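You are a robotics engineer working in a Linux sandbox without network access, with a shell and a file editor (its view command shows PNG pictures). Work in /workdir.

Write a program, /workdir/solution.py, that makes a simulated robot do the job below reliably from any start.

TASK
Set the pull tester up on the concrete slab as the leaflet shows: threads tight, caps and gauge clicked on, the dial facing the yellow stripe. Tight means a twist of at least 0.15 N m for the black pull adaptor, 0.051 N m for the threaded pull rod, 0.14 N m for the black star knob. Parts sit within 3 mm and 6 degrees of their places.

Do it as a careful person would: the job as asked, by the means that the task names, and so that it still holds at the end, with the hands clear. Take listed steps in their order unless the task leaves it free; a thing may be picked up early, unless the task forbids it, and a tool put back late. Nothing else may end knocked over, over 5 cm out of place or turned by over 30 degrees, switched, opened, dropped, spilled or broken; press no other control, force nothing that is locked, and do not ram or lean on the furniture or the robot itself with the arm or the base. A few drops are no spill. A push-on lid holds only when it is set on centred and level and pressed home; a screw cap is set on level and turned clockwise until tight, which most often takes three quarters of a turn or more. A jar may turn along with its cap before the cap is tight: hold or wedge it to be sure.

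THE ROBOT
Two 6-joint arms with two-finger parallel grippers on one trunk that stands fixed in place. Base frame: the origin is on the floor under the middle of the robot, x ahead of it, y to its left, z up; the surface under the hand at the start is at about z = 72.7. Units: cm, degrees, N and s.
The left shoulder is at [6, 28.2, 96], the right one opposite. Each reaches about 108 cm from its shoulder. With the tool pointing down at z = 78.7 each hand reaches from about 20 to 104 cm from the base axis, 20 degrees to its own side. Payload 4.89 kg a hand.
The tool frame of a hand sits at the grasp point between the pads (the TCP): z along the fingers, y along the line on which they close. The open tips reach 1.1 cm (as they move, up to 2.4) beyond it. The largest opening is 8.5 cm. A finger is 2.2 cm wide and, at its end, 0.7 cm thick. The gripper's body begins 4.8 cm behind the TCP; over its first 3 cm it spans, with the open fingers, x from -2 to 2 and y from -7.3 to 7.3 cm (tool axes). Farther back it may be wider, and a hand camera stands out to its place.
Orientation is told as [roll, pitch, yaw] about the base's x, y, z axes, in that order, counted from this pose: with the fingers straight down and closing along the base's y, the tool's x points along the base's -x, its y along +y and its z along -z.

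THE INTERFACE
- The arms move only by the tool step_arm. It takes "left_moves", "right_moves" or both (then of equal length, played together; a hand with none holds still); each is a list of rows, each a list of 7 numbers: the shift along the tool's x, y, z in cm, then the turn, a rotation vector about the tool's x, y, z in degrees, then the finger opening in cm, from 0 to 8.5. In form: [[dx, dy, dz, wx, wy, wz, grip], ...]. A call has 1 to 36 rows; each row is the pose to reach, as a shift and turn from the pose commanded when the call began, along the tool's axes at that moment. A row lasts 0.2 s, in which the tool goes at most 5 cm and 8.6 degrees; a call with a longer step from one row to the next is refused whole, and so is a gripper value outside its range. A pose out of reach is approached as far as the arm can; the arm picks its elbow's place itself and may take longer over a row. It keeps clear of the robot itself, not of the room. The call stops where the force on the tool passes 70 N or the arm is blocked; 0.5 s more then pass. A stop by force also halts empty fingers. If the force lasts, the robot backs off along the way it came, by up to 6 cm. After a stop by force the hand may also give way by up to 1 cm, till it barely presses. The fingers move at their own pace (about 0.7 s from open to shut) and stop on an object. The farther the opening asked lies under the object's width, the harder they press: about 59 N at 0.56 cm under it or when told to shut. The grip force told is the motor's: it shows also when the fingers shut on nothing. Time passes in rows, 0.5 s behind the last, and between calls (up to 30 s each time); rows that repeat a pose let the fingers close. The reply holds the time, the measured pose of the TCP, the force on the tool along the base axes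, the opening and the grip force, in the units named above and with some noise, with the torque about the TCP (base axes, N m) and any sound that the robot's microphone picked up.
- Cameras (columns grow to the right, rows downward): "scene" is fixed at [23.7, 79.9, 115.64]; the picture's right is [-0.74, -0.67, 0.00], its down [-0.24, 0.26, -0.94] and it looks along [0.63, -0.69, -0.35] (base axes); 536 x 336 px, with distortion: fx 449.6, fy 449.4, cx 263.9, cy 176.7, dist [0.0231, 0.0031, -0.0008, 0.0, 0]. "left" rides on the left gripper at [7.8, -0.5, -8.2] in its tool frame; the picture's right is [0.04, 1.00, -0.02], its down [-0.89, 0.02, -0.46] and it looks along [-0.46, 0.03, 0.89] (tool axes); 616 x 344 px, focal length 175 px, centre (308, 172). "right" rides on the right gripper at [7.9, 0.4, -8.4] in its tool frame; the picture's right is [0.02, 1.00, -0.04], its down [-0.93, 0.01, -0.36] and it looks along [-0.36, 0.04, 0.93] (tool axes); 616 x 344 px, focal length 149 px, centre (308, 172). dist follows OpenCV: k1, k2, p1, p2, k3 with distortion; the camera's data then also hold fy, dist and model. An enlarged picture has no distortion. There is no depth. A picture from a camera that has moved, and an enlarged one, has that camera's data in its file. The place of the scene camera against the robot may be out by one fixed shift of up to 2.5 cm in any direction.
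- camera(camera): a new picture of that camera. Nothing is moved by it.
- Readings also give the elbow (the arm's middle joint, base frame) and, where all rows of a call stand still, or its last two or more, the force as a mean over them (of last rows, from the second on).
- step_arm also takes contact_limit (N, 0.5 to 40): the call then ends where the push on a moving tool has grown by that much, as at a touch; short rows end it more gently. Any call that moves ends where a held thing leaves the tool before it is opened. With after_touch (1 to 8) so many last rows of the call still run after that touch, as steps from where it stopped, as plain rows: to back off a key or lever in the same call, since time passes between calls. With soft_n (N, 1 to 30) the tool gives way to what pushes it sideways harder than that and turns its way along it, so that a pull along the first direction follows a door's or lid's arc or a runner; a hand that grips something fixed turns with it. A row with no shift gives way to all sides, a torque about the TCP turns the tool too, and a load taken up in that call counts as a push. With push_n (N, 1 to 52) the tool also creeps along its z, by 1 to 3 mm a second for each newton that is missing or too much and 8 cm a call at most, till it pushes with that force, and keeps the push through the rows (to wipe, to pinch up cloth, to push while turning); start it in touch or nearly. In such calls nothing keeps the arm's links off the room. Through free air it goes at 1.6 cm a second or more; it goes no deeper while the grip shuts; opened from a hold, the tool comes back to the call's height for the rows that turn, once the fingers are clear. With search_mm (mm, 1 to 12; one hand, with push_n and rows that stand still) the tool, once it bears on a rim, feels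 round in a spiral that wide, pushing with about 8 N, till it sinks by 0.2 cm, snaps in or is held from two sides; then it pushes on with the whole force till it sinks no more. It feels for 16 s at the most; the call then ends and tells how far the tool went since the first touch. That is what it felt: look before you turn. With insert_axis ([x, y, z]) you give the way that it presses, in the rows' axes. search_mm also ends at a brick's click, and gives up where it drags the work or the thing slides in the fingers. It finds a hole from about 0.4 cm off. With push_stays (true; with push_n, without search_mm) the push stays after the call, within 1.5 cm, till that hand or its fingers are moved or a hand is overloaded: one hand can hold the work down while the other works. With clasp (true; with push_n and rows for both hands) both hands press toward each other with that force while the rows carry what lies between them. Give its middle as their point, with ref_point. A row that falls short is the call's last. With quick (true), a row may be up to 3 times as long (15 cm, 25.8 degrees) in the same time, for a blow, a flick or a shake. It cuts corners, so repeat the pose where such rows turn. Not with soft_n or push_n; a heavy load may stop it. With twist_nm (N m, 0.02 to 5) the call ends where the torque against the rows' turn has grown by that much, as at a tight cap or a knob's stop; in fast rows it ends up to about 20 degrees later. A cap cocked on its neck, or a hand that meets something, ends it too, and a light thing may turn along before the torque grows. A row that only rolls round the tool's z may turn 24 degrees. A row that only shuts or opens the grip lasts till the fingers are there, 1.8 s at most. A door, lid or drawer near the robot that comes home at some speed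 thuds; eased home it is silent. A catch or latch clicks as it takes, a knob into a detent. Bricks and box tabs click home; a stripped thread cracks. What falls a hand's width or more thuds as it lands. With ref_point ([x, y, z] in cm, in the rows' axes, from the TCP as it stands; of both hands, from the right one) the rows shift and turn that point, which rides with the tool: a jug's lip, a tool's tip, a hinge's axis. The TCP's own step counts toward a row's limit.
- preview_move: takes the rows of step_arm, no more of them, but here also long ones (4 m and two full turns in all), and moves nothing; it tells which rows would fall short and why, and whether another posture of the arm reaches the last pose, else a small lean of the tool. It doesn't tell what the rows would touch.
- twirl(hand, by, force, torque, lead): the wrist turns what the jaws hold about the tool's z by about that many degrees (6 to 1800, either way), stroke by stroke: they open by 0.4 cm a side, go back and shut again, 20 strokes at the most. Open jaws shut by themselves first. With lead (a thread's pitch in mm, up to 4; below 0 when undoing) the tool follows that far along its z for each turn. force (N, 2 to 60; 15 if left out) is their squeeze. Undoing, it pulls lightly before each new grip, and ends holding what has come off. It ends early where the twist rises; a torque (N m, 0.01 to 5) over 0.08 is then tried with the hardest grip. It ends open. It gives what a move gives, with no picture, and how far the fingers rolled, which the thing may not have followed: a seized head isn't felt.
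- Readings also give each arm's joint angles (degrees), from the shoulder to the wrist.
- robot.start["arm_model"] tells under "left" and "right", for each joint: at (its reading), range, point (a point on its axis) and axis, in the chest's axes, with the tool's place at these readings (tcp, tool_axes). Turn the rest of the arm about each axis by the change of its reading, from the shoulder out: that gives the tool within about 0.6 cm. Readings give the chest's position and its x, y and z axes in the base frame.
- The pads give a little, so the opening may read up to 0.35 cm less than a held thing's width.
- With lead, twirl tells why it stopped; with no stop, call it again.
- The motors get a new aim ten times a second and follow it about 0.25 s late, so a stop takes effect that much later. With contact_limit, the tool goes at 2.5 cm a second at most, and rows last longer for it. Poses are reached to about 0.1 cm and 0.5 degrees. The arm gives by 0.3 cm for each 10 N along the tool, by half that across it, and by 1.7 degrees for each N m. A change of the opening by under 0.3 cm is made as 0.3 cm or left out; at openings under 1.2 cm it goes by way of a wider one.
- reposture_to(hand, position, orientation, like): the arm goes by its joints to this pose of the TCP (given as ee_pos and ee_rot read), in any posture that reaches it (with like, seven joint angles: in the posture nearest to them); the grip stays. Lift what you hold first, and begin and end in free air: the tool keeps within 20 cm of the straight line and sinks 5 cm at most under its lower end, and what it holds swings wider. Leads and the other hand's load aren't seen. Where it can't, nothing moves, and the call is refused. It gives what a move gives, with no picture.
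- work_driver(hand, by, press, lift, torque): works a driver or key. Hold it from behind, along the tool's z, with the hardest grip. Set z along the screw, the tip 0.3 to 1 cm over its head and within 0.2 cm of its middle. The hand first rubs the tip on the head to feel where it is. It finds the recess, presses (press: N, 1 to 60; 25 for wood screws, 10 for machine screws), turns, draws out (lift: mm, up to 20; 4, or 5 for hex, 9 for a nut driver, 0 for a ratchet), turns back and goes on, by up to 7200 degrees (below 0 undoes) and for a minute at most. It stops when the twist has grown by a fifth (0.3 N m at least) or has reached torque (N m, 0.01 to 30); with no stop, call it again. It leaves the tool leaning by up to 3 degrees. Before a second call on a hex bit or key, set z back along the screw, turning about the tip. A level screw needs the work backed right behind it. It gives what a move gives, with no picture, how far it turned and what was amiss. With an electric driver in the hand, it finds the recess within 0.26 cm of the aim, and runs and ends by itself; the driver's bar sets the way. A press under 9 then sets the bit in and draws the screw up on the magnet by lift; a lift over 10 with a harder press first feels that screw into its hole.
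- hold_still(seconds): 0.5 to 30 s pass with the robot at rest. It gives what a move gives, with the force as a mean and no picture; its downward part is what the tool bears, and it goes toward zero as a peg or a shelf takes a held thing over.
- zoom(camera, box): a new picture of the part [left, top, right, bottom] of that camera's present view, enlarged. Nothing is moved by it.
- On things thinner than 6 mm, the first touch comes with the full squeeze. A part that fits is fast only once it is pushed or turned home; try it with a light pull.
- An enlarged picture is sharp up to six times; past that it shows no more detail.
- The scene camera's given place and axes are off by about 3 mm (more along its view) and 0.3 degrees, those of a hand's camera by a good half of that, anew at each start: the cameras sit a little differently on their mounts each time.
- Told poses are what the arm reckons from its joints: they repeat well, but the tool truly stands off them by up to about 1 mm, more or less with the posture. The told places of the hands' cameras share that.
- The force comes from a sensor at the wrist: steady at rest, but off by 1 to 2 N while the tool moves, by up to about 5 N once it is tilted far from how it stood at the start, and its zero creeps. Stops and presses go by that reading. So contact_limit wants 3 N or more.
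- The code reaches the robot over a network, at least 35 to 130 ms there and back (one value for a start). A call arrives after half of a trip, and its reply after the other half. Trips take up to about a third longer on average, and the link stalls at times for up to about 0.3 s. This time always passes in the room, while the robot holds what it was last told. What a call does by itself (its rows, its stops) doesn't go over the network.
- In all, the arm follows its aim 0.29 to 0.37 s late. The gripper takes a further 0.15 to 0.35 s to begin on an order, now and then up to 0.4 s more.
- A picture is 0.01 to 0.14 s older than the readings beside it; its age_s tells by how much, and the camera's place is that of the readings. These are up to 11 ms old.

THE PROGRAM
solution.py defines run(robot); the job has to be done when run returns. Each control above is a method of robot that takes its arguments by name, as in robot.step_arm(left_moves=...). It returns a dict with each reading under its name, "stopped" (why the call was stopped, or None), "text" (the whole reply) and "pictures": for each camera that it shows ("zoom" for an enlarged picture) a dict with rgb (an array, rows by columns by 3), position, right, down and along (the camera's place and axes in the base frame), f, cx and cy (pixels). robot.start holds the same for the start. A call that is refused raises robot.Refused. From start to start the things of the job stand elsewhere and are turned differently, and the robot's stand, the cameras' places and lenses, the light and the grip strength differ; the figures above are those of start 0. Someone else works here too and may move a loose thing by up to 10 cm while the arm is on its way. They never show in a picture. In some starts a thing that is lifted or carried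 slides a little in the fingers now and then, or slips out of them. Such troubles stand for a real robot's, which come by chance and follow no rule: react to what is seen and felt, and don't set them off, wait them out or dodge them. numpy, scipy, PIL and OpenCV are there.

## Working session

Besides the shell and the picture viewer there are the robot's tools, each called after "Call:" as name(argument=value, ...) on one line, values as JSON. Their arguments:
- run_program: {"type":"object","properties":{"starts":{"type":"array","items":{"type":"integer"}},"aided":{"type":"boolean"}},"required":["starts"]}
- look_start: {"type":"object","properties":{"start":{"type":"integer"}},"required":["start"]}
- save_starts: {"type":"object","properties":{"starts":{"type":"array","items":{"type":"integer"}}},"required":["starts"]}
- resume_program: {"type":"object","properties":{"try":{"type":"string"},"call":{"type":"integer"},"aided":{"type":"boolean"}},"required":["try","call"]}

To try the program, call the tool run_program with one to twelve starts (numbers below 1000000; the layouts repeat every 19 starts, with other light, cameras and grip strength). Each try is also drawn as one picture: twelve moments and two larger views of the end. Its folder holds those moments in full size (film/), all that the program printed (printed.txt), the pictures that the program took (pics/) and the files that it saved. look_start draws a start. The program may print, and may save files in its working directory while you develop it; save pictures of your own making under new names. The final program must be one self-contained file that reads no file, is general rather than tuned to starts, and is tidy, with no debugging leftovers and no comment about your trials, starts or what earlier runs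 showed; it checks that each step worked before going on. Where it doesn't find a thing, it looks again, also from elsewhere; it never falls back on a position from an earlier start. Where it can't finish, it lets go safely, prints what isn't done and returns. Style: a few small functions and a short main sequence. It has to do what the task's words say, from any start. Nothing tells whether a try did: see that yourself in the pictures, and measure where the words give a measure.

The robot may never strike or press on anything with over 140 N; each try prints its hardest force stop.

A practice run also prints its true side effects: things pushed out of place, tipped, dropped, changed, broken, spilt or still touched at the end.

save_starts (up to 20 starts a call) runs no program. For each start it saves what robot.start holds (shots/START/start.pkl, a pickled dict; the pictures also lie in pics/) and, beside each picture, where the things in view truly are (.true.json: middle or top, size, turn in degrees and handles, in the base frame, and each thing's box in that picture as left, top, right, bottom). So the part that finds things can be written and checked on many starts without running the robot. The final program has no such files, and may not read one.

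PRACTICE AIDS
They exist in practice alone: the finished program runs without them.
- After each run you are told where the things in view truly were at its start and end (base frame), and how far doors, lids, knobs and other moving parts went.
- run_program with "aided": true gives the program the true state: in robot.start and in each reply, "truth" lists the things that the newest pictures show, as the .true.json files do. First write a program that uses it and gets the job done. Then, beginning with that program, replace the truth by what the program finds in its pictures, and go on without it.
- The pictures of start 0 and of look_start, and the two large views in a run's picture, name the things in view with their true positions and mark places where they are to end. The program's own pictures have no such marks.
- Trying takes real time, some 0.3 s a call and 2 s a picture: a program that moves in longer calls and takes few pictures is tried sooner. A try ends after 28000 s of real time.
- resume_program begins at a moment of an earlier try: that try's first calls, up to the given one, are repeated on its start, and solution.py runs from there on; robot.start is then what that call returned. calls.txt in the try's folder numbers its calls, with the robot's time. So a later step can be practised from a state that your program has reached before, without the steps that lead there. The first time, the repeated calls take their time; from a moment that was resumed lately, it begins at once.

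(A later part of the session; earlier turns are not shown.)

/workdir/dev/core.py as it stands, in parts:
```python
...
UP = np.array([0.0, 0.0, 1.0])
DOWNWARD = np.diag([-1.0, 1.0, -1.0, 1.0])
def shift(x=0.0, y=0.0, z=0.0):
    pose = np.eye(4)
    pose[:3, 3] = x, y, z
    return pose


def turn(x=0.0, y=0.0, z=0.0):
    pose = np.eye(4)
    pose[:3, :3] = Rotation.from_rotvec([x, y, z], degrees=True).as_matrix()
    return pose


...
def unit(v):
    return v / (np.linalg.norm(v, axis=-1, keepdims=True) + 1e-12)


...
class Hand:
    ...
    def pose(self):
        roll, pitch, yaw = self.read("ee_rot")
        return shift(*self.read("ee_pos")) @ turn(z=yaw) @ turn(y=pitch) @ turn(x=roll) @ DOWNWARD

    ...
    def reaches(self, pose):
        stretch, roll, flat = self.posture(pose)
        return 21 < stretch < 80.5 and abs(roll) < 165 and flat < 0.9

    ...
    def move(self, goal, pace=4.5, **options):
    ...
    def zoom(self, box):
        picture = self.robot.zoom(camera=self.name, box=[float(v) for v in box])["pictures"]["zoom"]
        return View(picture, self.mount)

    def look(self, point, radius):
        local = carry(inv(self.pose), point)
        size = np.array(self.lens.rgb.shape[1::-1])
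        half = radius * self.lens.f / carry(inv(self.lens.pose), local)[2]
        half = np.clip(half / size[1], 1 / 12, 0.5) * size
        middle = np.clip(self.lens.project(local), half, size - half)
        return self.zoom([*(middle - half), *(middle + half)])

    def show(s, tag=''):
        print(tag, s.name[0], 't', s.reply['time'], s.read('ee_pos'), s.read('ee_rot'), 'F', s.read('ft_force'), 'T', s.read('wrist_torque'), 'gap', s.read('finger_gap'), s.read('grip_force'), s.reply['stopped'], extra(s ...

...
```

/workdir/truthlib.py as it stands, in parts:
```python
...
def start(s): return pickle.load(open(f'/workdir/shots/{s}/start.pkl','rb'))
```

```bash
cd /workdir; cat runs/008_start2/log.txt
```

```text
   fast 2.3 [-0.03  0.    0.06] [0.1  0.   0.02]
   hold 3.9 [-0.01 -0.02 -0.02] [ 0.1  -0.   -0.08]
   half 4.8 [-0.01 -0.02 -0.01] [ 0.1  -0.   -0.08]
   half 5.7 [-0.01 -0.02 -0.01] [ 0.1  -0.   -0.08]
   half 6.6 [-0.01 -0.02 -0.02] [ 0.1  -0.   -0.08]
   down slow 8.3 [0.04 0.05 0.05] [ 0.1  -0.   -0.08]
   down slow 10.1 [0.03 0.05 0.07] [ 0.1  -0.   -0.08]
   down cl 11.2 [ 0.04  0.05 -0.02] [ 0.    0.   -0.08]
   fast 14.7 [-0.08 -0.03  0.13] [ 0.2  -0.3   0.23]
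   hold 16.2 [0.03 0.02 0.09] [ 0.2  -0.4   0.33]
   half 17.1 [ 0.01 -0.    0.  ] [-0.1   0.1  -0.17]
   half 18.1 [0.02 0.   0.01] [-0.1   0.1  -0.17]
   half 19.0 [-0.09 -0.05  0.  ] [-0.1   0.1   0.33]
   down slow 20.7 [-0.08 -0.03  0.  ] [-0.1   0.1   0.33]
   down slow 22.4 [-0.07 -0.04  0.01] [-0.1   0.1   0.33]
   down cl 23.5 [-0.06 -0.06  0.  ] [-0.1   0.1   0.33]
   fast 25.4 [0.04 0.02 0.02] [-0.1   0.   -0.07]
   hold 27.0 [0.04 0.02 0.02] [-0.1   0.   -0.07]
   half 27.9 [0.04 0.02 0.03] [-0.1   0.   -0.07]
   half 28.8 [-0.04  0.04 -0.06] [-0.1   0.   -0.07]
   half 29.7 [0.04 0.04 0.04] [-0.1   0.   -0.07]
   down slow 31.4 [ 0.04 -0.   -0.06] [-0.1   0.   -0.07]
   down slow 33.2 [ 0.06  0.02 -0.03] [-0.1   0.   -0.07]
   down cl 34.3 [ 0.02 -0.02  0.04] [-0.1   0.   -0.07]
   fast 36.8 [-0.02 -0.01 -0.07] [ 0.1  -0.4   0.03]
   hold 38.3 [-0.01 -0.02 -0.07] [ 0.1  -0.4  -0.07]
   half 39.2 [-0.02 -0.02 -0.07] [ 0.    0.   -0.07]
   half 40.2 [0.02 0.08 0.03] [ 0.    0.   -0.07]
   half 41.1 [ 0.04 -0.01  0.01] [ 0.    0.   -0.07]
   down slow 42.8 [ 0.06  0.02 -0.02] [ 0.    0.   -0.07]
   down slow 44.5 [0.03 0.01 0.01] [ 0.    0.   -0.07]
   down cl 45.6 [ 0.07  0.02 -0.05] [ 0.    0.   -0.07]
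   fast 48.5 [ 0.03 -0.11  0.03] [ 0.1  -0.2   0.06]
   hold 50.1 [ 0.01 -0.06  0.05] [ 0.2  -0.2   0.16]
   half 51.0 [ 0.01 -0.06  0.05] [ 0.2  -0.2   0.16]
   half 51.9 [-0.02  0.02  0.  ] [-0.2   0.1   0.16]
   half 52.8 [-0.02  0.02 -0.01] [-0.2   0.1   0.16]
   down slow 54.6 [-0.01  0.    0.  ] [-0.2   0.1   0.16]
   down slow 56.3 [ 0.01 -0.    0.01] [-0.2   0.1   0.16]
   down cl 57.4 [ 0.   -0.02 -0.03] [-0.2   0.1   0.16]
above l t 60.1 [70.96 12.48 83.43] [-0.2 -0.1 25.3] F [-0.1  0.4  0.2] T [-0.05 -0.02  0.02] gap 0.0 37.3 None []
touch l t 63.4 [70.98 12.46 81.78] [-0.2 -0.1 25.3] F [0.2 0.7 0.5] T [-0.08  0.01  0.02] gap 0.0 37.9 stopped in row 14 (left hand): the force on the tool changed by as much as was asked; the commanded pose now lies on the row's line, as far along as the tool got ["stopped in row 14 (left hand): the force on the tool changed by as much as was asked; the commanded pose now lies on the row's line, as far along as the tool got"]
2.3299999999999983
 l t 64.9 [70.98 12.46 81.78] [-0.2 -0.1 25.3] F [0.  0.5 0.5] T [-0.06 -0.01  0.02] gap 0.0 37.9 None []
 l t 65.8 [70.95 12.45 82.81] [-0.2 -0.2 25.3] F [-0.2  0.7 -0.2] T [-0.1  -0.03  0.  ] gap 0.0 37.7 None []
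above l t 68.4 [71.08 12.49 83.42] [-0.1  0.4 24.8] F [-0.1  0.4 -0.4] T [-0.05  0.   -0.01] gap 2.2 0.2 None []
touch l t 71.6 [71.07 12.53 81.79] [-0.1  0.4 24.8] F [0.3 0.3 0.9] T [-0.06  0.05  0.  ] gap 2.2 0.1 stopped in row 13 (left hand): the force on the tool changed by as much as was asked; the commanded pose now lies on the row's line, as far along as the tool got ["stopped in row 13 (left hand): the force on the tool changed by as much as was asked; the commanded pose now lies on the row's line, as far along as the tool got"]
2.3400000000000034
 l t 73.2 [71.07 12.53 81.79] [-0.1  0.4 24.8] F [0.1 0.3 0.7] T [-0.05  0.03  0.01] gap 2.2 0.1 None []
 l t 74.1 [71.05 12.56 82.78] [-0.1  0.4 24.8] F [-0.2  0.3 -0.1] T [-0.05 -0.04 -0.01] gap 2.2 0.0 None []
above l t 76.6 [70.98 12.43 83.41] [ 0.3 -0.2 25.3] F [-0.1  0.3 -0.1] T [-0.04 -0.01 -0.02] gap 5.4 0.1 None []
touch l t 80.3 [71.05 12.42 81.41] [ 0.3 -0.2 25.3] F [-0.1  0.7  1. ] T [-0.09 -0.01  0.02] gap 5.4 0.0 stopped in row 16 (left hand): the force on the tool changed by as much as was asked; the commanded pose now lies on the row's line, as far along as the tool got ["stopped in row 16 (left hand): the force on the tool changed by as much as was asked; the commanded pose now lies on the row's line, as far along as the tool got"]
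1.9599999999999937
 l t 81.8 [71.05 12.41 81.41] [ 0.3 -0.2 25.3] F [0.  0.5 0.5] T [-0.06  0.01  0.02] gap 5.4 0.1 None []
 l t 82.8 [71.02 12.42 82.45] [ 0.3 -0.2 25.3] F [ 0.   0.7 -0.2] T [-0.09  0.02  0.  ] gap 5.4 0.2 None []
above l t 85.3 [71.02 12.54 83.37] [-0.2 -0.2 24.8] F [ 0.   0.3 -0.5] T [-0.05  0.01  0.  ] gap 8.48 0.0 None []
touch l t 90.2 [71.01 12.51 80.5 ] [-0.1 -0.1 24.8] F [0.2 0.4 0.8] T [-0.03 -0.01  0.01] gap 8.48 0.5 stopped in row 22 (left hand): the force on the tool changed by as much as was asked; the commanded pose now lies on the row's line, as far along as the tool got ["stopped in row 22 (left hand): the force on the tool changed by as much as was asked; the commanded pose now lies on the row's line, as far along as the tool got"]
1.0499999999999972
 l t 91.7 [71.01 12.51 80.5 ] [-0.2 -0.1 24.8] F [-0.2  0.3  0.5] T [-0.01 -0.03  0.01] gap 8.48 0.3 None []
 l t 92.6 [71.02 12.51 81.51] [-0.2 -0.2 24.8] F [-0.1  0.3 -0.2] T [-0.04 -0.03  0.  ] gap 8.48 0.0 None []
fast touch l t 97.5 [71.02 12.52 81.76] [ 0.1  0.2 24.8] F [-0.8  0.6  1.7] T [-0.05 -0.02  0.01] gap 0.0 0.1 stopped in row 1 (left hand): the force on the tool passed its limit at 70 N (the readings are from after the stop); the commanded pose is now the measured one ['stops so far: 1, the hardest at 70 N', 'stopped in row 1 (left hand): the force on the tool passed its limit at 70 N (the readings are from after the stop); the commanded pose is now the measured one']
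push20 l t 99.2 [71.06 12.45 81.78] [ 0.1  0.1 24.8] F [-5.5 -0.1 21. ] T [ 0.19 -0.07  0.08] gap 0.0 2.7 None ['stops so far: 1, the hardest at 70 N']
after l t 100.4 [71.07 12.45 81.78] [ 0.1  0.1 24.8] F [-4.6 -0.1 18.6] T [ 0.13 -0.06  0.08] gap 0.0 0.1 None ['stops so far: 1, the hardest at 70 N']
 l t 101.3 [71.05 12.52 83.77] [ 0.1  0.2 24.8] F [-0.3  0.1 -0.5] T [-0.02 -0.05 -0.01] gap 0.0 0.0 None ['stops so far: 1, the hardest at 70 N']
```

View /workdir/v1.jpg

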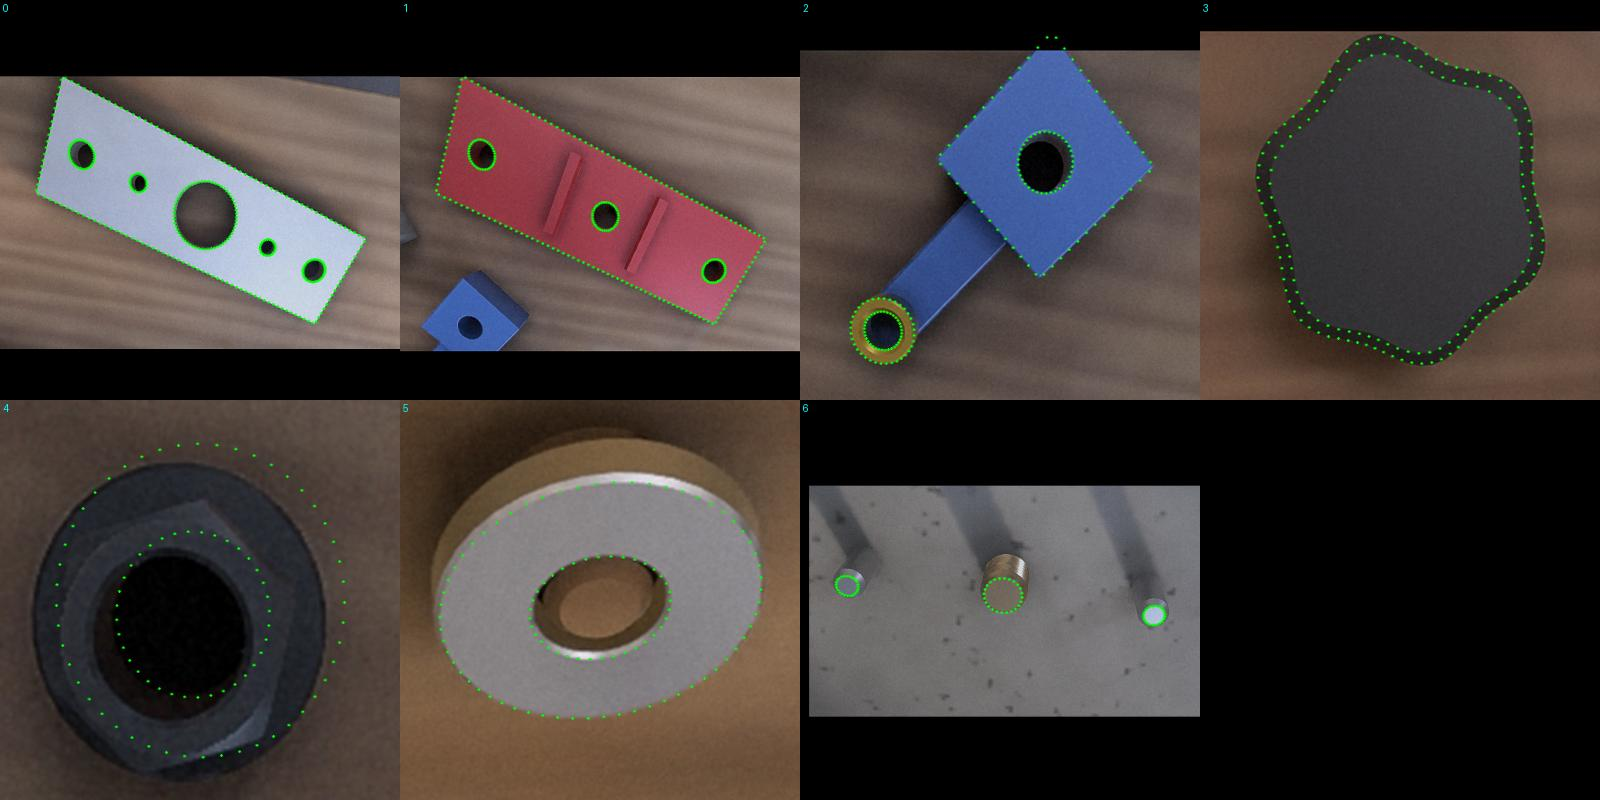

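```bash
cd /workdir
cat dev/core.py dev/vis.py > solution.py; cat >> solution.py <<'E'
import pickle,time,sys
def run(robot):
    so=sys.stdout; sys.stdout=open('log.txt','w')
    try: go(robot)
    finally: sys.stdout.close(); sys.stdout=so
def within_reach(H,pose):
    out=unit((pose[:3,3]-[6,42*H.side,0])*[1,1,0])
    for k in range(60):
        p=shift(*(pose[:3,3]-out*0.5*k))@turn(*(np.cross(out,UP)*k))@shift(*-pose[:3,3])@pose
        if H.reaches(p): return p
    return pose
def go(robot):
    L,R=Hand(robot,'left'),Hand(robot,'right')
    sl=[t for t in robot.start['truth'] if 'slab' in t['name']][0]
    c=np.array(sl['centre']); c[2]=sl['foot_top_z'][0]+sl['size'][0]/4
    D={'truth':robot.start['truth'],'survey':[],'first':[],'cal':{'left':[],'right':[]},'close':[],'touch':{},'more':[]}
    def pk(v,H): return dict(rgb=v.rgb,f=v.f,cx=v.centre[0],cy=v.centre[1],position=v.told[:3,3],right=v.told[:3,0],down=v.told[:3,1],along=v.told[:3,2],tool=H.pose,hand=H.name)
    park=lambda H:H.move(shift(48,H.side*30,108)@DOWNWARD)
    for H in (R,L): park(H)
    for H in (R,L): D['first'].append(pk(H.zoom([68,0,548,268]),H))
    for H,ys in ((L,(32,9)),(R,(-38,-14))):
        for k,y in enumerate(ys):
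            for x in (-4,12,28)[::1-2*k]:
                H.move(within_reach(H,shift(c[0]+x,c[1]+y,107)@DOWNWARD)); H.show()
                D['survey'].append(pk(H.zoom([129,0,487,200]),H))
                D['more']+=[t for t in robot.hold_still(seconds=0.5)['truth'] if 'leaf' in t['name'] or 'board' in t['name']]
        for yaw,h,off in ((0,14,9),(-100,7,3),(-10,7,0),(60,9,8),(120,7,2)):
            H.move(within_reach(H,shift(*c)@turn(z=yaw-H.side*15)@shift(off,0,h)@DOWNWARD)); H.show('cal')
            D['cal'][H.name].append(pk(H.look(c,5.5),H))
        H.move(within_reach(H,shift(*c[:2],100)@DOWNWARD))
        for t in robot.start['truth']:
            n=t['name'].split()[-1]; p=np.array(t['centre']); p[2]=t['foot_top_z'][1]
            if n in('slab','board','leaflet') or (p[1]>c[1])!=(H is L): continue
            if n in ('cap','adaptor') and p[0]>c[0]+15 and p[1]>c[1]-5: continue
            e={'t':t,'v':[]}
            for off in (7.8,0):
                H.move(within_reach(H,shift(p[0]+off,p[1],max(p[2]+6,93))@DOWNWARD)); H.show(n)
                e['v'].append(pk(H.look(t['centre'],max(t['size'])/2+2),H))
            e['now']=robot.hold_still(seconds=0.5)['truth']
            D['close'].append(e)
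        H.move(within_reach(H,shift(*H.pose[:2,3],100)@DOWNWARD))
        park(H)
    pickle.dump(D,open('data.pkl','wb'))
E
```

```text
(no output)
```

Call:
run_program(starts=[0,1,2,3,4,5,6,7,8,9,11,12], aided=true)

```text
start 0: the program ran to its end; ended at 142 s after 131 calls; force stops 0; side effects: none; picture: runs/009_start0/film.png
truly, at the start (base frame, cm): tester foot plate middle [68.5, 33.5, 73.3], turned 132.0 degrees; red tester bridge middle [84.7, 42.2, 73.8], turned 170.0 degrees; blue load cell middle [88.2, 28.5, 74.1], turned 166.0 degrees; tester leg middle [92.0, -13.8, 79.1], turned 112.0 degrees; bearing washer middle [83.6, -20.7, 74.7], turned -93.0 degrees; tester leg middle [91.9, -19.4, 79.1], turned 110.0 degrees; bearing washer middle [83.4, -27.4, 74.7], turned 95.0 degrees; brass ball cage middle [83.8, -14.0, 74.7], turned -89.0 degrees; black pull adaptor middle [97.6, -6.1, 74.3], turned 5.0 degrees; threaded pull rod middle [91.7, -25.1, 80.6], turned 53.0 degrees; black star knob middle [71.4, -33.2, 75.3], turned -92.0 degrees; load gauge middle [105.1, -11.6, 73.8], turned 20.0 degrees; black leg cap middle [65.3, -9.6, 73.6], turned 97.0 degrees; black leg cap middle [105.5, 6.6, 73.6], turned -83.0 degrees; concrete test slab middle [85.1, 8.4, 76.6], turned -84.0 degrees; tester parts board middle [83.0, -22.7, 74.1], turned -92.0 degrees
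truly, at the end (base frame, cm): tester foot plate middle [68.5, 33.5, 73.3], turned 132.0 degrees; red tester bridge middle [84.7, 42.2, 73.8], turned 170.0 degrees; blue load cell middle [88.2, 28.5, 74.1], turned 166.0 degrees; tester leg middle [92.0, -13.8, 79.1], turned 112.0 degrees; bearing washer middle [83.6, -20.7, 74.7], turned -93.0 degrees; tester leg middle [91.9, -19.4, 79.1], turned 110.0 degrees; bearing washer middle [83.4, -27.4, 74.7], turned 95.0 degrees; brass ball cage middle [83.8, -14.0, 74.7], turned -89.0 degrees; black pull adaptor middle [97.6, -6.1, 74.3], turned 5.0 degrees; threaded pull rod middle [91.7, -25.1, 80.6], turned 53.0 degrees; black star knob middle [71.4, -33.2, 75.3], turned -92.0 degrees; load gauge middle [105.1, -11.6, 73.8], turned 20.0 degrees; black leg cap middle [65.3, -9.6, 73.6], turned 97.0 degrees; black leg cap middle [105.5, 6.6, 73.6], turned -83.0 degrees

start 1: the program ran to its end; ended at 138 s after 131 calls; force stops 0; side effects: none; picture: runs/009_start1/film.png
truly, at the start (base frame, cm): tester foot plate middle [40.7, 12.5, 73.2], turned -99.0 degrees; red tester bridge middle [52.5, 25.9, 73.7], turned -101.0 degrees; blue load cell middle [61.8, 11.7, 74.0], turned -161.0 degrees; tester leg middle [59.9, -27.7, 78.7], turned 24.0 degrees; bearing washer middle [52.6, -30.0, 74.5], turned -76.0 degrees; tester leg middle [61.2, -32.8, 78.7], turned -52.0 degrees; bearing washer middle [54.1, -36.0, 74.5], turned 94.0 degrees; brass ball cage middle [55.7, -42.0, 74.6], turned -60.0 degrees; black pull adaptor middle [79.3, -12.2, 74.2], turned 80.0 degrees; threaded pull rod middle [62.5, -37.9, 80.0], turned -76.0 degrees; black star knob middle [38.7, -46.0,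 74.2], turned 154.0 degrees; load gauge middle [46.7, -34.7, 74.6], turned 97.0 degrees; black leg cap middle [42.3, -7.6, 73.5], turned 17.0 degrees; black leg cap middle [75.8, -27.7, 73.5], turned 135.0 degrees; concrete test slab middle [57.7, -8.4, 76.3], turned -61.0 degrees; tester parts board middle [54.1, -38.0, 73.9], turned -76.0 degrees
truly, at the end (base frame, cm): tester foot plate middle [40.7, 12.5, 73.2], turned -99.0 degrees; red tester bridge middle [52.5, 25.9, 73.7], turned -101.0 degrees; blue load cell middle [61.8, 11.7, 74.0], turned -161.0 degrees; tester leg middle [59.9, -27.7, 78.7], turned 24.0 degrees; bearing washer middle [52.6, -30.0, 74.5], turned -76.0 degrees; tester leg middle [61.2, -32.8, 78.7], turned -52.0 degrees; bearing washer middle [54.1, -36.0, 74.5], turned 94.0 degrees; brass ball cage middle [55.7, -42.0, 74.6], turned -60.0 degrees; black pull adaptor middle [79.3, -12.2, 74.2], turned 80.0 degrees; threaded pull rod middle [62.5, -37.9, 80.0], turned -76.0 degrees; black star knob middle [38.7, -46.0, 74.2], turned 154.0 degrees; load gauge middle [46.7, -34.7, 74.6], turned 97.0 degrees; black leg cap middle [42.3, -7.6, 73.5], turned 17.0 degrees; black leg cap middle [75.8, -27.7, 73.5], turned 135.0 degrees; tester parts board middle [54.1, -38.0, 73.9], turned -76.0 degrees; concrete test slab middle [57.7, -8.4, 76.3], turned -61.0 degrees

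start 2: the program ran to its end; ended at 135 s after 131 calls; force stops 0; side effects: none; picture: runs/009_start2/film.png
truly, at the start (base frame, cm): tester foot plate middle [52.1, 45.7, 73.6], turned -109.0 degrees; red tester bridge middle [67.7, 37.9, 74.1], turned 71.0 degrees; blue load cell middle [77.0, 28.5, 74.5], turned 50.0 degrees; tester leg middle [74.5, -11.7, 79.8], turned 67.0 degrees; bearing washer middle [65.7, -19.0, 75.1], turned 104.0 degrees; tester leg middle [74.3, -17.6, 79.8], turned 172.0 degrees; bearing washer middle [65.5, -26.0, 75.1], turned 89.0 degrees; brass ball cage middle [65.9, -12.0, 75.1], turned -108.0 degrees; black pull adaptor middle [85.4, 18.5, 74.7], turned 22.0 degrees; threaded pull rod middle [74.2, -23.5, 81.3], turned 48.0 degrees; black star knob middle [54.3, -40.2, 74.7], turned -145.0 degrees; load gauge middle [69.9, -40.1, 74.2], turned -61.0 degrees; black leg cap middle [47.6, -24.5, 73.9], turned 123.0 degrees; black leg cap middle [57.2, -16.5, 74.9], turned -173.0 degrees; tester parts board middle [65.1, -21.1, 74.4], turned -92.0 degrees; concrete test slab middle [67.4, 10.8, 77.1], turned -65.0 degrees
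truly, at the end (base frame, cm): tester foot plate middle [52.1, 45.7, 73.6], turned -109.0 degrees; red tester bridge middle [67.7, 37.9, 74.1], turned 71.0 degrees; blue load cell middle [77.0, 28.5, 74.5], turned 50.0 degrees; tester leg middle [74.5, -11.7, 79.8], turned 67.0 degrees; bearing washer middle [65.7, -19.0, 75.1], turned 104.0 degrees; tester leg middle [74.3, -17.6, 79.8], turned 172.0 degrees; bearing washer middle [65.5, -26.0, 75.1], turned 89.0 degrees; brass ball cage middle [65.9, -12.0, 75.1], turned -108.0 degrees; black pull adaptor middle [85.4, 18.5, 74.7], turned 22.0 degrees; threaded pull rod middle [74.2, -23.5, 81.3], turned 48.0 degrees; black star knob middle [54.3, -40.2, 74.7], turned -145.0 degrees; load gauge middle [69.9, -40.1, 74.2], turned -61.0 degrees; black leg cap middle [47.6, -24.5, 73.9], turned 123.0 degrees; black leg cap middle [57.2, -16.5, 74.9], turned -173.0 degrees; tester parts board middle [65.1, -21.1, 74.4], turned -92.0 degrees; concrete test slab middle [67.4, 10.8, 77.1], turned -65.0 degrees

start 3: the program ran to its end; ended at 133 s after 136 calls; force stops 0; side effects: none; picture: runs/009_start3/film.png
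truly, at the start (base frame, cm): tester foot plate middle [45.8, 26.5, 73.1], turned -93.0 degrees; red tester bridge middle [61.8, 41.0, 73.5], turned 144.0 degrees; blue load cell middle [64.0, 30.7, 73.9], turned -127.0 degrees; tester leg middle [67.3, -18.9, 78.4], turned -106.0 degrees; bearing washer middle [60.0, -17.2, 74.4], turned 69.0 degrees; tester leg middle [65.9, -23.8, 78.4], turned -106.0 degrees; bearing washer middle [56.6, -28.9, 74.4], turned -106.0 degrees; brass ball cage middle [58.3, -23.1, 74.4], turned 64.0 degrees; black pull adaptor middle [77.0, 0.7, 74.0], turned 160.0 degrees; threaded pull rod middle [64.5, -28.8, 79.7], turned -129.0 degrees; black star knob middle [45.3, -22.3, 74.0], turned -47.0 degrees; load gauge middle [79.1, -16.0, 73.6], turned -46.0 degrees; black leg cap middle [48.9, 0.5, 73.3], turned 85.0 degrees; black leg cap middle [40.7, -2.2, 73.3], turned 15.0 degrees; concrete test slab middle [59.4, 8.1, 76.1], turned -55.0 degrees; tester parts board middle [57.3, -24.7, 73.8], turned -106.0 degrees
truly, at the end (base frame, cm): tester foot plate middle [45.8, 26.5, 73.1], turned -93.0 degrees; red tester bridge middle [61.8, 41.0, 73.5], turned 144.0 degrees; blue load cell middle [64.0, 30.7, 73.9], turned -127.0 degrees; tester leg middle [67.3, -18.9, 78.4], turned -106.0 degrees; bearing washer middle [60.0, -17.2, 74.4], turned 69.0 degrees; tester leg middle [65.9, -23.8, 78.4], turned -106.0 degrees; bearing washer middle [56.6, -28.9, 74.4], turned -106.0 degrees; brass ball cage middle [58.3, -23.1, 74.4], turned 64.0 degrees; black pull adaptor middle [77.0, 0.7, 74.0], turned 160.0 degrees; threaded pull rod middle [64.5, -28.8, 79.7], turned -129.0 degrees; black star knob middle [45.3, -22.3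, 74.0], turned -47.0 degrees; load gauge middle [79.1, -16.0, 73.6], turned -46.0 degrees; black leg cap middle [48.9, 0.5, 73.3], turned 85.0 degrees; black leg cap middle [40.7, -2.2, 73.3], turned 15.0 degrees; tester parts board middle [57.3, -24.7, 73.8], turned -106.0 degrees; concrete test slab middle [59.4, 8.1, 76.1], turned -55.0 degrees

start 4: the program ran to its end; ended at 145 s after 136 calls; force stops 0; side effects: none; picture: runs/009_start4/film.png
truly, at the start (base frame, cm): tester foot plate middle [48.3, 31.7, 74.0], turned -85.0 degrees; red tester bridge middle [69.1, 31.6, 74.5], turned 129.0 degrees; blue load cell middle [80.9, 28.1, 74.8], turned 179.0 degrees; tester leg middle [69.7, -16.4, 80.0], turned -11.0 degrees; bearing washer middle [63.6, -25.8, 75.4], turned 103.0 degrees; tester leg middle [71.3, -21.9, 80.0], turned 117.0 degrees; bearing washer middle [65.5, -32.3, 75.4], turned -71.0 degrees; brass ball cage middle [61.8, -19.2, 75.5], turned 103.0 degrees; black pull adaptor middle [48.2, 4.1, 75.1], turned -133.0 degrees; threaded pull rod middle [72.9, -27.5, 81.4], turned -65.0 degrees; black star knob middle [50.0, -14.5, 75.1], turned -76.0 degrees; load gauge middle [97.4, -12.8, 74.5], turned -104.0 degrees; black leg cap middle [96.2, -18.7, 74.3], turned 173.0 degrees; black leg cap middle [51.6, -7.4, 74.3], turned 48.0 degrees; tester parts board middle [63.7, -27.9, 74.8], turned -74.0 degrees; concrete test slab middle [65.0, 5.7, 77.4], turned -80.0 degrees
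truly, at the end (base frame, cm): tester foot plate middle [48.3, 31.7, 74.0], turned -85.0 degrees; red tester bridge middle [69.1, 31.6, 74.5], turned 129.0 degrees; blue load cell middle [80.9, 28.1, 74.8], turned 179.0 degrees; tester leg middle [69.7, -16.4, 80.0], turned -11.0 degrees; bearing washer middle [63.6, -25.8, 75.4], turned 103.0 degrees; tester leg middle [71.3, -21.9, 80.0], turned 117.0 degrees; bearing washer middle [65.5, -32.3, 75.4], turned -71.0 degrees; brass ball cage middle [61.8, -19.2, 75.5], turned 103.0 degrees; black pull adaptor middle [48.2, 4.1, 75.1], turned -133.0 degrees; threaded pull rod middle [72.9, -27.5, 81.4], turned -65.0 degrees; black star knob middle [50.0, -14.5, 75.1], turned -76.0 degrees; load gauge middle [97.4, -12.8, 74.5], turned -104.0 degrees; black leg cap middle [96.2, -18.7, 74.3], turned 173.0 degrees; black leg cap middle [51.6, -7.4, 74.3], turned 48.0 degrees; tester parts board middle [63.7, -27.9, 74.8], turned -74.0 degrees; concrete test slab middle [65.0, 5.7, 77.4], turned -80.0 degrees

start 5: the program ran to its end; ended at 147 s after 136 calls; force stops 0; side effects: none; picture: runs/009_start5/film.png
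truly, at the start (base frame, cm): tester foot plate middle [53.5, 34.6, 73.7], turned -116.0 degrees; red tester bridge middle [64.4, 36.7, 74.1], turned -90.0 degrees; blue load cell middle [76.9, 24.9, 74.4], turned -55.0 degrees; tester leg middle [77.2, -11.9, 79.0], turned 77.0 degrees; bearing washer middle [70.2, -18.9, 75.0], turned -76.0 degrees; tester leg middle [77.9, -22.1, 79.0], turned -3.0 degrees; bearing washer middle [70.6, -24.8, 75.0], turned 116.0 degrees; brass ball cage middle [69.8, -12.8, 75.0], turned 76.0 degrees; black pull adaptor middle [88.0, -32.1, 74.6], turned -24.0 degrees; threaded pull rod middle [77.6, -17.0, 80.3], turned -54.0 degrees; black star knob middle [61.1, -37.8, 74.6], turned -80.0 degrees; load gauge middle [71.8, -36.7, 74.2], turned 50.0 degrees; black leg cap middle [82.9, -12.1, 73.9], turned 141.0 degrees; black leg cap middle [55.9, 6.8, 73.9], turned -155.0 degrees; tester parts board middle [69.9, -20.7, 74.4], turned -86.0 degrees; concrete test slab middle [69.2, 9.1, 76.7], turned -112.0 degrees
truly, at the end (base frame, cm): tester foot plate middle [53.5, 34.6, 73.7], turned -116.0 degrees; red tester bridge middle [64.4, 36.7, 74.1], turned -90.0 degrees; blue load cell middle [76.9, 24.9, 74.4], turned -55.0 degrees; tester leg middle [77.2, -11.9, 79.0], turned 77.0 degrees; bearing washer middle [70.2, -18.9, 75.0], turned -76.0 degrees; tester leg middle [77.9, -22.1, 79.0], turned -3.0 degrees; bearing washer middle [70.6, -24.8, 75.0], turned 116.0 degrees; brass ball cage middle [69.8, -12.8, 75.0], turned 76.0 degrees; black pull adaptor middle [88.0, -32.1, 74.6], turned -24.0 degrees; threaded pull rod middle [77.6, -17.0, 80.3], turned -54.0 degrees; black star knob middle [61.1, -37.8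, 74.6], turned -80.0 degrees; load gauge middle [71.8, -36.7, 74.2], turned 50.0 degrees; black leg cap middle [82.9, -12.1, 73.9], turned 141.0 degrees; black leg cap middle [55.9, 6.8, 73.9], turned -155.0 degrees; tester parts board middle [69.9, -20.7, 74.4], turned -86.0 degrees; concrete test slab middle [69.2, 9.1, 76.7], turned -112.0 degrees

start 6: the program ran to its end; ended at 153 s after 136 calls; force stops 0; side effects: none; picture: runs/009_start6/film.png
truly, at the start (base frame, cm): tester foot plate middle [48.4, 27.9, 74.3], turned 62.0 degrees; red tester bridge middle [61.3, 33.8, 74.8], turned -77.0 degrees; blue load cell middle [77.3, 23.4, 75.2], turned -89.0 degrees; tester leg middle [75.6, -25.8, 80.4], turned 5.0 degrees; bearing washer middle [65.8, -15.5, 75.8], turned 107.0 degrees; tester leg middle [74.9, -19.9, 80.4], turned 92.0 degrees; bearing washer middle [66.6, -22.5, 75.8], turned -100.0 degrees; brass ball cage middle [67.4, -29.4, 75.8], turned 101.0 degrees; black pull adaptor middle [51.9, -38.6, 75.4], turned 19.0 degrees; threaded pull rod middle [74.3, -14.1, 81.9], turned 100.0 degrees; black star knob middle [57.5, -23.5, 76.4], turned -135.0 degrees; load gauge middle [63.1, -42.8, 74.9], turned -101.0 degrees; black leg cap middle [53.3, -1.6, 74.6], turned -164.0 degrees; black leg cap middle [46.9, -11.3, 74.6], turned -129.0 degrees; concrete test slab middle [66.1, 4.5, 77.7], turned -84.0 degrees; tester parts board middle [66.3, -24.7, 75.1], turned -84.0 degrees
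truly, at the end (base frame, cm): tester foot plate middle [48.4, 27.9, 74.3], turned 62.0 degrees; red tester bridge middle [61.3, 33.8, 74.8], turned -77.0 degrees; blue load cell middle [77.3, 23.4, 75.2], turned -89.0 degrees; tester leg middle [75.6, -25.8, 80.4], turned 5.0 degrees; bearing washer middle [65.8, -15.5, 75.8], turned 107.0 degrees; tester leg middle [74.9, -19.9, 80.4], turned 92.0 degrees; bearing washer middle [66.6, -22.5, 75.8], turned -100.0 degrees; brass ball cage middle [67.4, -29.4, 75.8], turned 101.0 degrees; black pull adaptor middle [51.9, -38.6, 75.4], turned 19.0 degrees; threaded pull rod middle [74.3, -14.1, 81.9], turned 100.0 degrees; black star knob middle [57.5, -23.5, 76.4], turned -135.0 degrees; load gauge middle [63.1, -42.8, 74.9], turned -101.0 degrees; black leg cap middle [53.3, -1.6, 74.6], turned -164.0 degrees; black leg cap middle [46.9, -11.3, 74.6], turned -129.0 degrees; tester parts board middle [66.3, -24.7, 75.1], turned -84.0 degrees; concrete test slab middle [66.1, 4.5, 77.7], turned -84.0 degrees

start 7: the program ran to its end; ended at 134 s after 136 calls; force stops 0; side effects: none; picture: runs/009_start7/film.png
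truly, at the start (base frame, cm): tester foot plate middle [43.0, 30.6, 73.1], turned -120.0 degrees; red tester bridge middle [56.0, 37.4, 73.5], turned -107.0 degrees; blue load cell middle [69.9, 30.9, 73.9], turned -114.0 degrees; tester leg middle [69.4, -14.3, 78.8], turned 126.0 degrees; bearing washer middle [61.1, -21.1, 74.4], turned 106.0 degrees; tester leg middle [69.1, -25.4, 78.8], turned 116.0 degrees; bearing washer middle [60.9, -27.7, 74.4], turned 106.0 degrees; brass ball cage middle [61.3, -14.6, 74.5], turned 96.0 degrees; black pull adaptor middle [46.5, 14.2, 74.1], turned 68.0 degrees; threaded pull rod middle [69.2, -19.8, 80.2], turned 48.0 degrees; black star knob middle [57.6, -39.2, 74.1], turned -50.0 degrees; load gauge middle [44.0, -28.1, 73.6], turned -110.0 degrees; black leg cap middle [42.3, -9.6, 73.3], turned 150.0 degrees; black leg cap middle [43.6, -14.9, 73.3], turned 72.0 degrees; tester parts board middle [60.6, -23.1, 73.8], turned -92.0 degrees; concrete test slab middle [63.4, 7.2, 76.3], turned -75.0 degrees
truly, at the end (base frame, cm): tester foot plate middle [43.0, 30.6, 73.1], turned -120.0 degrees; red tester bridge middle [56.0, 37.4, 73.5], turned -107.0 degrees; blue load cell middle [69.9, 30.9, 73.9], turned -114.0 degrees; tester leg middle [69.4, -14.3, 78.8], turned 126.0 degrees; bearing washer middle [61.1, -21.1, 74.4], turned 106.0 degrees; tester leg middle [69.1, -25.4, 78.8], turned 116.0 degrees; bearing washer middle [60.9, -27.7, 74.4], turned 106.0 degrees; brass ball cage middle [61.3, -14.6, 74.5], turned 96.0 degrees; black pull adaptor middle [46.5, 14.2, 74.1], turned 68.0 degrees; threaded pull rod middle [69.2, -19.8, 80.2], turned 48.0 degrees; black star knob middle [57.6, -39.2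, 74.1], turned -50.0 degrees; load gauge middle [44.0, -28.1, 73.6], turned -110.0 degrees; black leg cap middle [42.3, -9.6, 73.3], turned 150.0 degrees; black leg cap middle [43.6, -14.9, 73.3], turned 72.0 degrees; tester parts board middle [60.6, -23.1, 73.8], turned -92.0 degrees; concrete test slab middle [63.4, 7.2, 76.3], turned -75.0 degrees

start 8: the program ran to its end; ended at 147 s after 136 calls; force stops 0; side effects: none; picture: runs/009_start8/film.png
truly, at the start (base frame, cm): tester foot plate middle [59.1, 19.7, 73.6], turned 108.0 degrees; red tester bridge middle [75.9, 27.7, 74.1], turned -135.0 degrees; blue load cell middle [91.2, 16.1, 74.4], turned 165.0 degrees; tester leg middle [94.1, -24.1, 79.1], turned 147.0 degrees; bearing washer middle [86.4, -25.2, 74.9], turned -91.0 degrees; tester leg middle [94.5, -29.4, 79.1], turned -126.0 degrees; bearing washer middle [87.4, -37.8, 74.9], turned -75.0 degrees; brass ball cage middle [86.9, -31.5, 75.0], turned -92.0 degrees; black pull adaptor middle [60.8, 7.5, 74.6], turned -85.0 degrees; threaded pull rod middle [95.0, -34.7, 80.5], turned -11.0 degrees; black star knob middle [67.0, -23.9, 74.6], turned 88.0 degrees; load gauge middle [79.0, -45.8, 75.0], turned 165.0 degrees; black leg cap middle [81.7, -37.9, 74.7], turned -72.0 degrees; black leg cap middle [87.9, -12.0, 73.9], turned 22.0 degrees; concrete test slab middle [71.6, 0.0, 76.7], turned -126.0 degrees; tester parts board middle [86.6, -33.5, 74.3], turned -85.0 degrees
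truly, at the end (base frame, cm): tester foot plate middle [59.1, 19.7, 73.6], turned 108.0 degrees; red tester bridge middle [75.9, 27.7, 74.1], turned -135.0 degrees; blue load cell middle [91.2, 16.1, 74.4], turned 165.0 degrees; tester leg middle [94.1, -24.1, 79.1], turned 147.0 degrees; bearing washer middle [86.4, -25.2, 74.9], turned -91.0 degrees; tester leg middle [94.5, -29.4, 79.1], turned -126.0 degrees; bearing washer middle [87.4, -37.8, 74.9], turned -75.0 degrees; brass ball cage middle [86.9, -31.5, 75.0], turned -92.0 degrees; black pull adaptor middle [60.8, 7.5, 74.6], turned -85.0 degrees; threaded pull rod middle [95.0, -34.7, 80.5], turned -11.0 degrees; black star knob middle [67.0, -23.9, 74.6], turned 88.0 degrees; load gauge middle [79.0, -45.8, 75.0], turned 165.0 degrees; black leg cap middle [81.7, -37.9, 74.7], turned -72.0 degrees; black leg cap middle [87.9, -12.0, 73.9], turned 22.0 degrees

start 9: the program ran to its end; ended at 147 s after 136 calls; force stops 0; side effects: none; picture: runs/009_start9/film.png
truly, at the start (base frame, cm): tester foot plate middle [72.9, 29.5, 73.3], turned -111.0 degrees; red tester bridge middle [84.7, 33.9, 73.7], turned -98.0 degrees; blue load cell middle [96.3, 33.4, 74.1], turned 78.0 degrees; tester leg middle [88.2, -14.5, 79.4], turned 175.0 degrees; bearing washer middle [79.6, -15.1, 74.7], turned 110.0 degrees; tester leg middle [88.3, -20.4, 79.4], turned 177.0 degrees; bearing washer middle [79.7, -29.2, 74.7], turned 75.0 degrees; brass ball cage middle [79.6, -22.1, 74.8], turned -83.0 degrees; black pull adaptor middle [70.2, 3.4, 74.3], turned -1.0 degrees; threaded pull rod middle [88.3, -26.4, 80.9], turned 174.0 degrees; black star knob middle [93.7, -46.1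, 74.3], turned -82.0 degrees; load gauge middle [98.0, -22.9, 73.8], turned 123.0 degrees; black leg cap middle [73.6, -43.2, 73.5], turned -10.0 degrees; black leg cap middle [67.9, -12.6, 74.5], turned -126.0 degrees; tester parts board middle [79.1, -24.3, 74.1], turned -89.0 degrees; concrete test slab middle [84.2, 6.0, 76.7], turned -76.0 degrees
truly, at the end (base frame, cm): tester foot plate middle [72.9, 29.5, 73.3], turned -111.0 degrees; red tester bridge middle [84.7, 33.9, 73.7], turned -98.0 degrees; blue load cell middle [96.3, 33.4, 74.1], turned 78.0 degrees; tester leg middle [88.2, -14.5, 79.4], turned 175.0 degrees; bearing washer middle [79.6, -15.1, 74.7], turned 110.0 degrees; tester leg middle [88.3, -20.4, 79.4], turned 177.0 degrees; bearing washer middle [79.7, -29.2, 74.7], turned 75.0 degrees; brass ball cage middle [79.6, -22.1, 74.8], turned -83.0 degrees; black pull adaptor middle [70.2, 3.4, 74.3], turned -1.0 degrees; threaded pull rod middle [88.3, -26.4, 80.9], turned 174.0 degrees; black star knob middle [93.7, -46.1, 74.3], turned -82.0 degrees; load gauge middle [98.0, -22.9, 73.8], turned 123.0 degrees; black leg cap middle [73.6, -43.2, 73.5], turned -10.0 degrees; black leg cap middle [67.9, -12.6, 74.5], turned -126.0 degrees

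start 11: the program ran to its end; ended at 140 s after 136 calls; force stops 0; side effects: none; picture: runs/009_start11/film.png
truly, at the start (base frame, cm): tester foot plate middle [28.9, 19.5, 73.2], turned -121.0 degrees; red tester bridge middle [47.8, 34.5, 73.6], turned -44.0 degrees; blue load cell middle [39.2, 48.9, 74.0], turned -106.0 degrees; tester leg middle [55.9, -19.1, 78.6], turned -125.0 degrees; bearing washer middle [48.3, -9.3, 74.5], turned -91.0 degrees; tester leg middle [55.9, -13.9, 78.6], turned -89.0 degrees; bearing washer middle [48.4, -21.5, 74.5], turned 79.0 degrees; brass ball cage middle [48.4, -15.4, 74.5], turned -89.0 degrees; black pull adaptor middle [56.3, 10.0, 74.2], turned 178.0 degrees; threaded pull rod middle [55.8, -8.7, 79.9], turned 151.0 degrees; black star knob middle [40.9, -15.3, 75.0], turned 9.0 degrees; load gauge middle [27.7, -28.9, 73.7], turned -179.0 degrees; black leg cap middle [71.6, 2.1, 73.5], turned 59.0 degrees; black leg cap middle [34.2, -36.6, 73.5], turned -135.0 degrees; concrete test slab middle [43.6, 9.5, 76.2], turned -99.0 degrees; pull tester leaflet middle [71.9, 32.7, 86.4], turned -91.0 degrees
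truly, at the end (base frame, cm): tester foot plate middle [28.9, 19.5, 73.2], turned -121.0 degrees; red tester bridge middle [47.8, 34.5, 73.6], turned -44.0 degrees; blue load cell middle [39.2, 48.9, 74.0], turned -106.0 degrees; tester leg middle [55.9, -19.1, 78.6], turned -125.0 degrees; bearing washer middle [48.3, -9.3, 74.5], turned -91.0 degrees; tester leg middle [55.9, -13.9, 78.6], turned -89.0 degrees; bearing washer middle [48.4, -21.5, 74.5], turned 79.0 degrees; brass ball cage middle [48.4, -15.4, 74.5], turned -89.0 degrees; black pull adaptor middle [56.3, 10.0, 74.2], turned 178.0 degrees; threaded pull rod middle [55.8, -8.7, 79.9], turned 151.0 degrees; black star knob middle [40.9, -15.3, 75.0], turned 9.0 degrees; load gauge middle [27.7, -28.9, 73.7], turned -179.0 degrees; black leg cap middle [71.6, 2.1, 73.5], turned 59.0 degrees; black leg cap middle [34.2, -36.6, 73.5], turned -135.0 degrees; pull tester leaflet middle [71.9, 32.7, 86.4], turned -91.0 degrees; tester parts board middle [47.9, -17.3, 73.9], turned -89.0 degrees

start 12: the program ran to its end; ended at 139 s after 136 calls; force stops 0; side effects: none; picture: runs/009_start12/film.png
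truly, at the start (base frame, cm): tester foot plate middle [30.6, 23.1, 73.0], turned 85.0 degrees; red tester bridge middle [41.8, 30.6, 73.4], turned -91.0 degrees; blue load cell middle [60.4, 23.9, 73.8], turned 86.0 degrees; tester leg middle [50.8, -20.1, 79.0], turned -169.0 degrees; bearing washer middle [41.2, -26.1, 74.4], turned 80.0 degrees; tester leg middle [49.9, -25.9, 79.0], turned -106.0 degrees; bearing washer middle [40.1, -32.9, 74.4], turned -105.0 degrees; brass ball cage middle [42.3, -19.3, 74.4], turned -96.0 degrees; black pull adaptor middle [42.5, -47.2, 74.0], turned -26.0 degrees; threaded pull rod middle [48.9, -31.7, 80.5], turned 140.0 degrees; black star knob middle [31.0, 0.1, 74.0], turned -82.0 degrees; load gauge middle [34.5, -22.3, 74.4], turned -28.0 degrees; black leg cap middle [58.2, -7.3, 73.2], turned 172.0 degrees; black leg cap middle [23.5, -41.0, 73.2], turned 124.0 degrees; concrete test slab middle [46.2, 1.4, 76.4], turned -93.0 degrees; pull tester leaflet middle [79.1, 9.0, 85.3], turned -93.0 degrees
truly, at the end (base frame, cm): tester foot plate middle [30.6, 23.1, 73.0], turned 85.0 degrees; red tester bridge middle [41.8, 30.6, 73.4], turned -91.0 degrees; blue load cell middle [60.4, 23.9, 73.8], turned 86.0 degrees; tester leg middle [50.8, -20.1, 79.0], turned -169.0 degrees; bearing washer middle [41.2, -26.1, 74.4], turned 80.0 degrees; tester leg middle [49.9, -25.9, 79.0], turned -106.0 degrees; bearing washer middle [40.1, -32.9, 74.4], turned -105.0 degrees; brass ball cage middle [42.3, -19.3, 74.4], turned -96.0 degrees; black pull adaptor middle [42.5, -47.2, 74.0], turned -26.0 degrees; threaded pull rod middle [48.9, -31.7, 80.5], turned 140.0 degrees; black star knob middle [31.0, 0.1,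 74.0], turned -82.0 degrees; load gauge middle [34.5, -22.3, 74.4], turned -28.0 degrees; black leg cap middle [58.2, -7.3, 73.2], turned 172.0 degrees; black leg cap middle [23.5, -41.0, 73.2], turned 124.0 degrees; tester parts board middle [40.4, -28.1, 73.8], turned -99.0 degrees; concrete test slab middle [46.2, 1.4, 76.4], turned -93.0 degrees
```

```bash
cd /workdir; df -h . | tail -1; du -sh runs; grep -h -v "None \[\]" runs/009*/log.txt | cut -c1-300
```

```text
/dev/vda        252G  2.2G   80G   3% /
715M	runs
cap r t 135.1 [ 26.4  -40.98  93.02] [ 0.   0.2 -0.3] F [ 0.6  0.5 -0.5] T [-0.06  0.09 -0.01] gap 8.53 0.0 None ["right hand out of reach, approached as far as the arm can: row 2 (row 2: the arm would meet the robot's body; short by 2.9 cm and 0.0 degrees)"]
```

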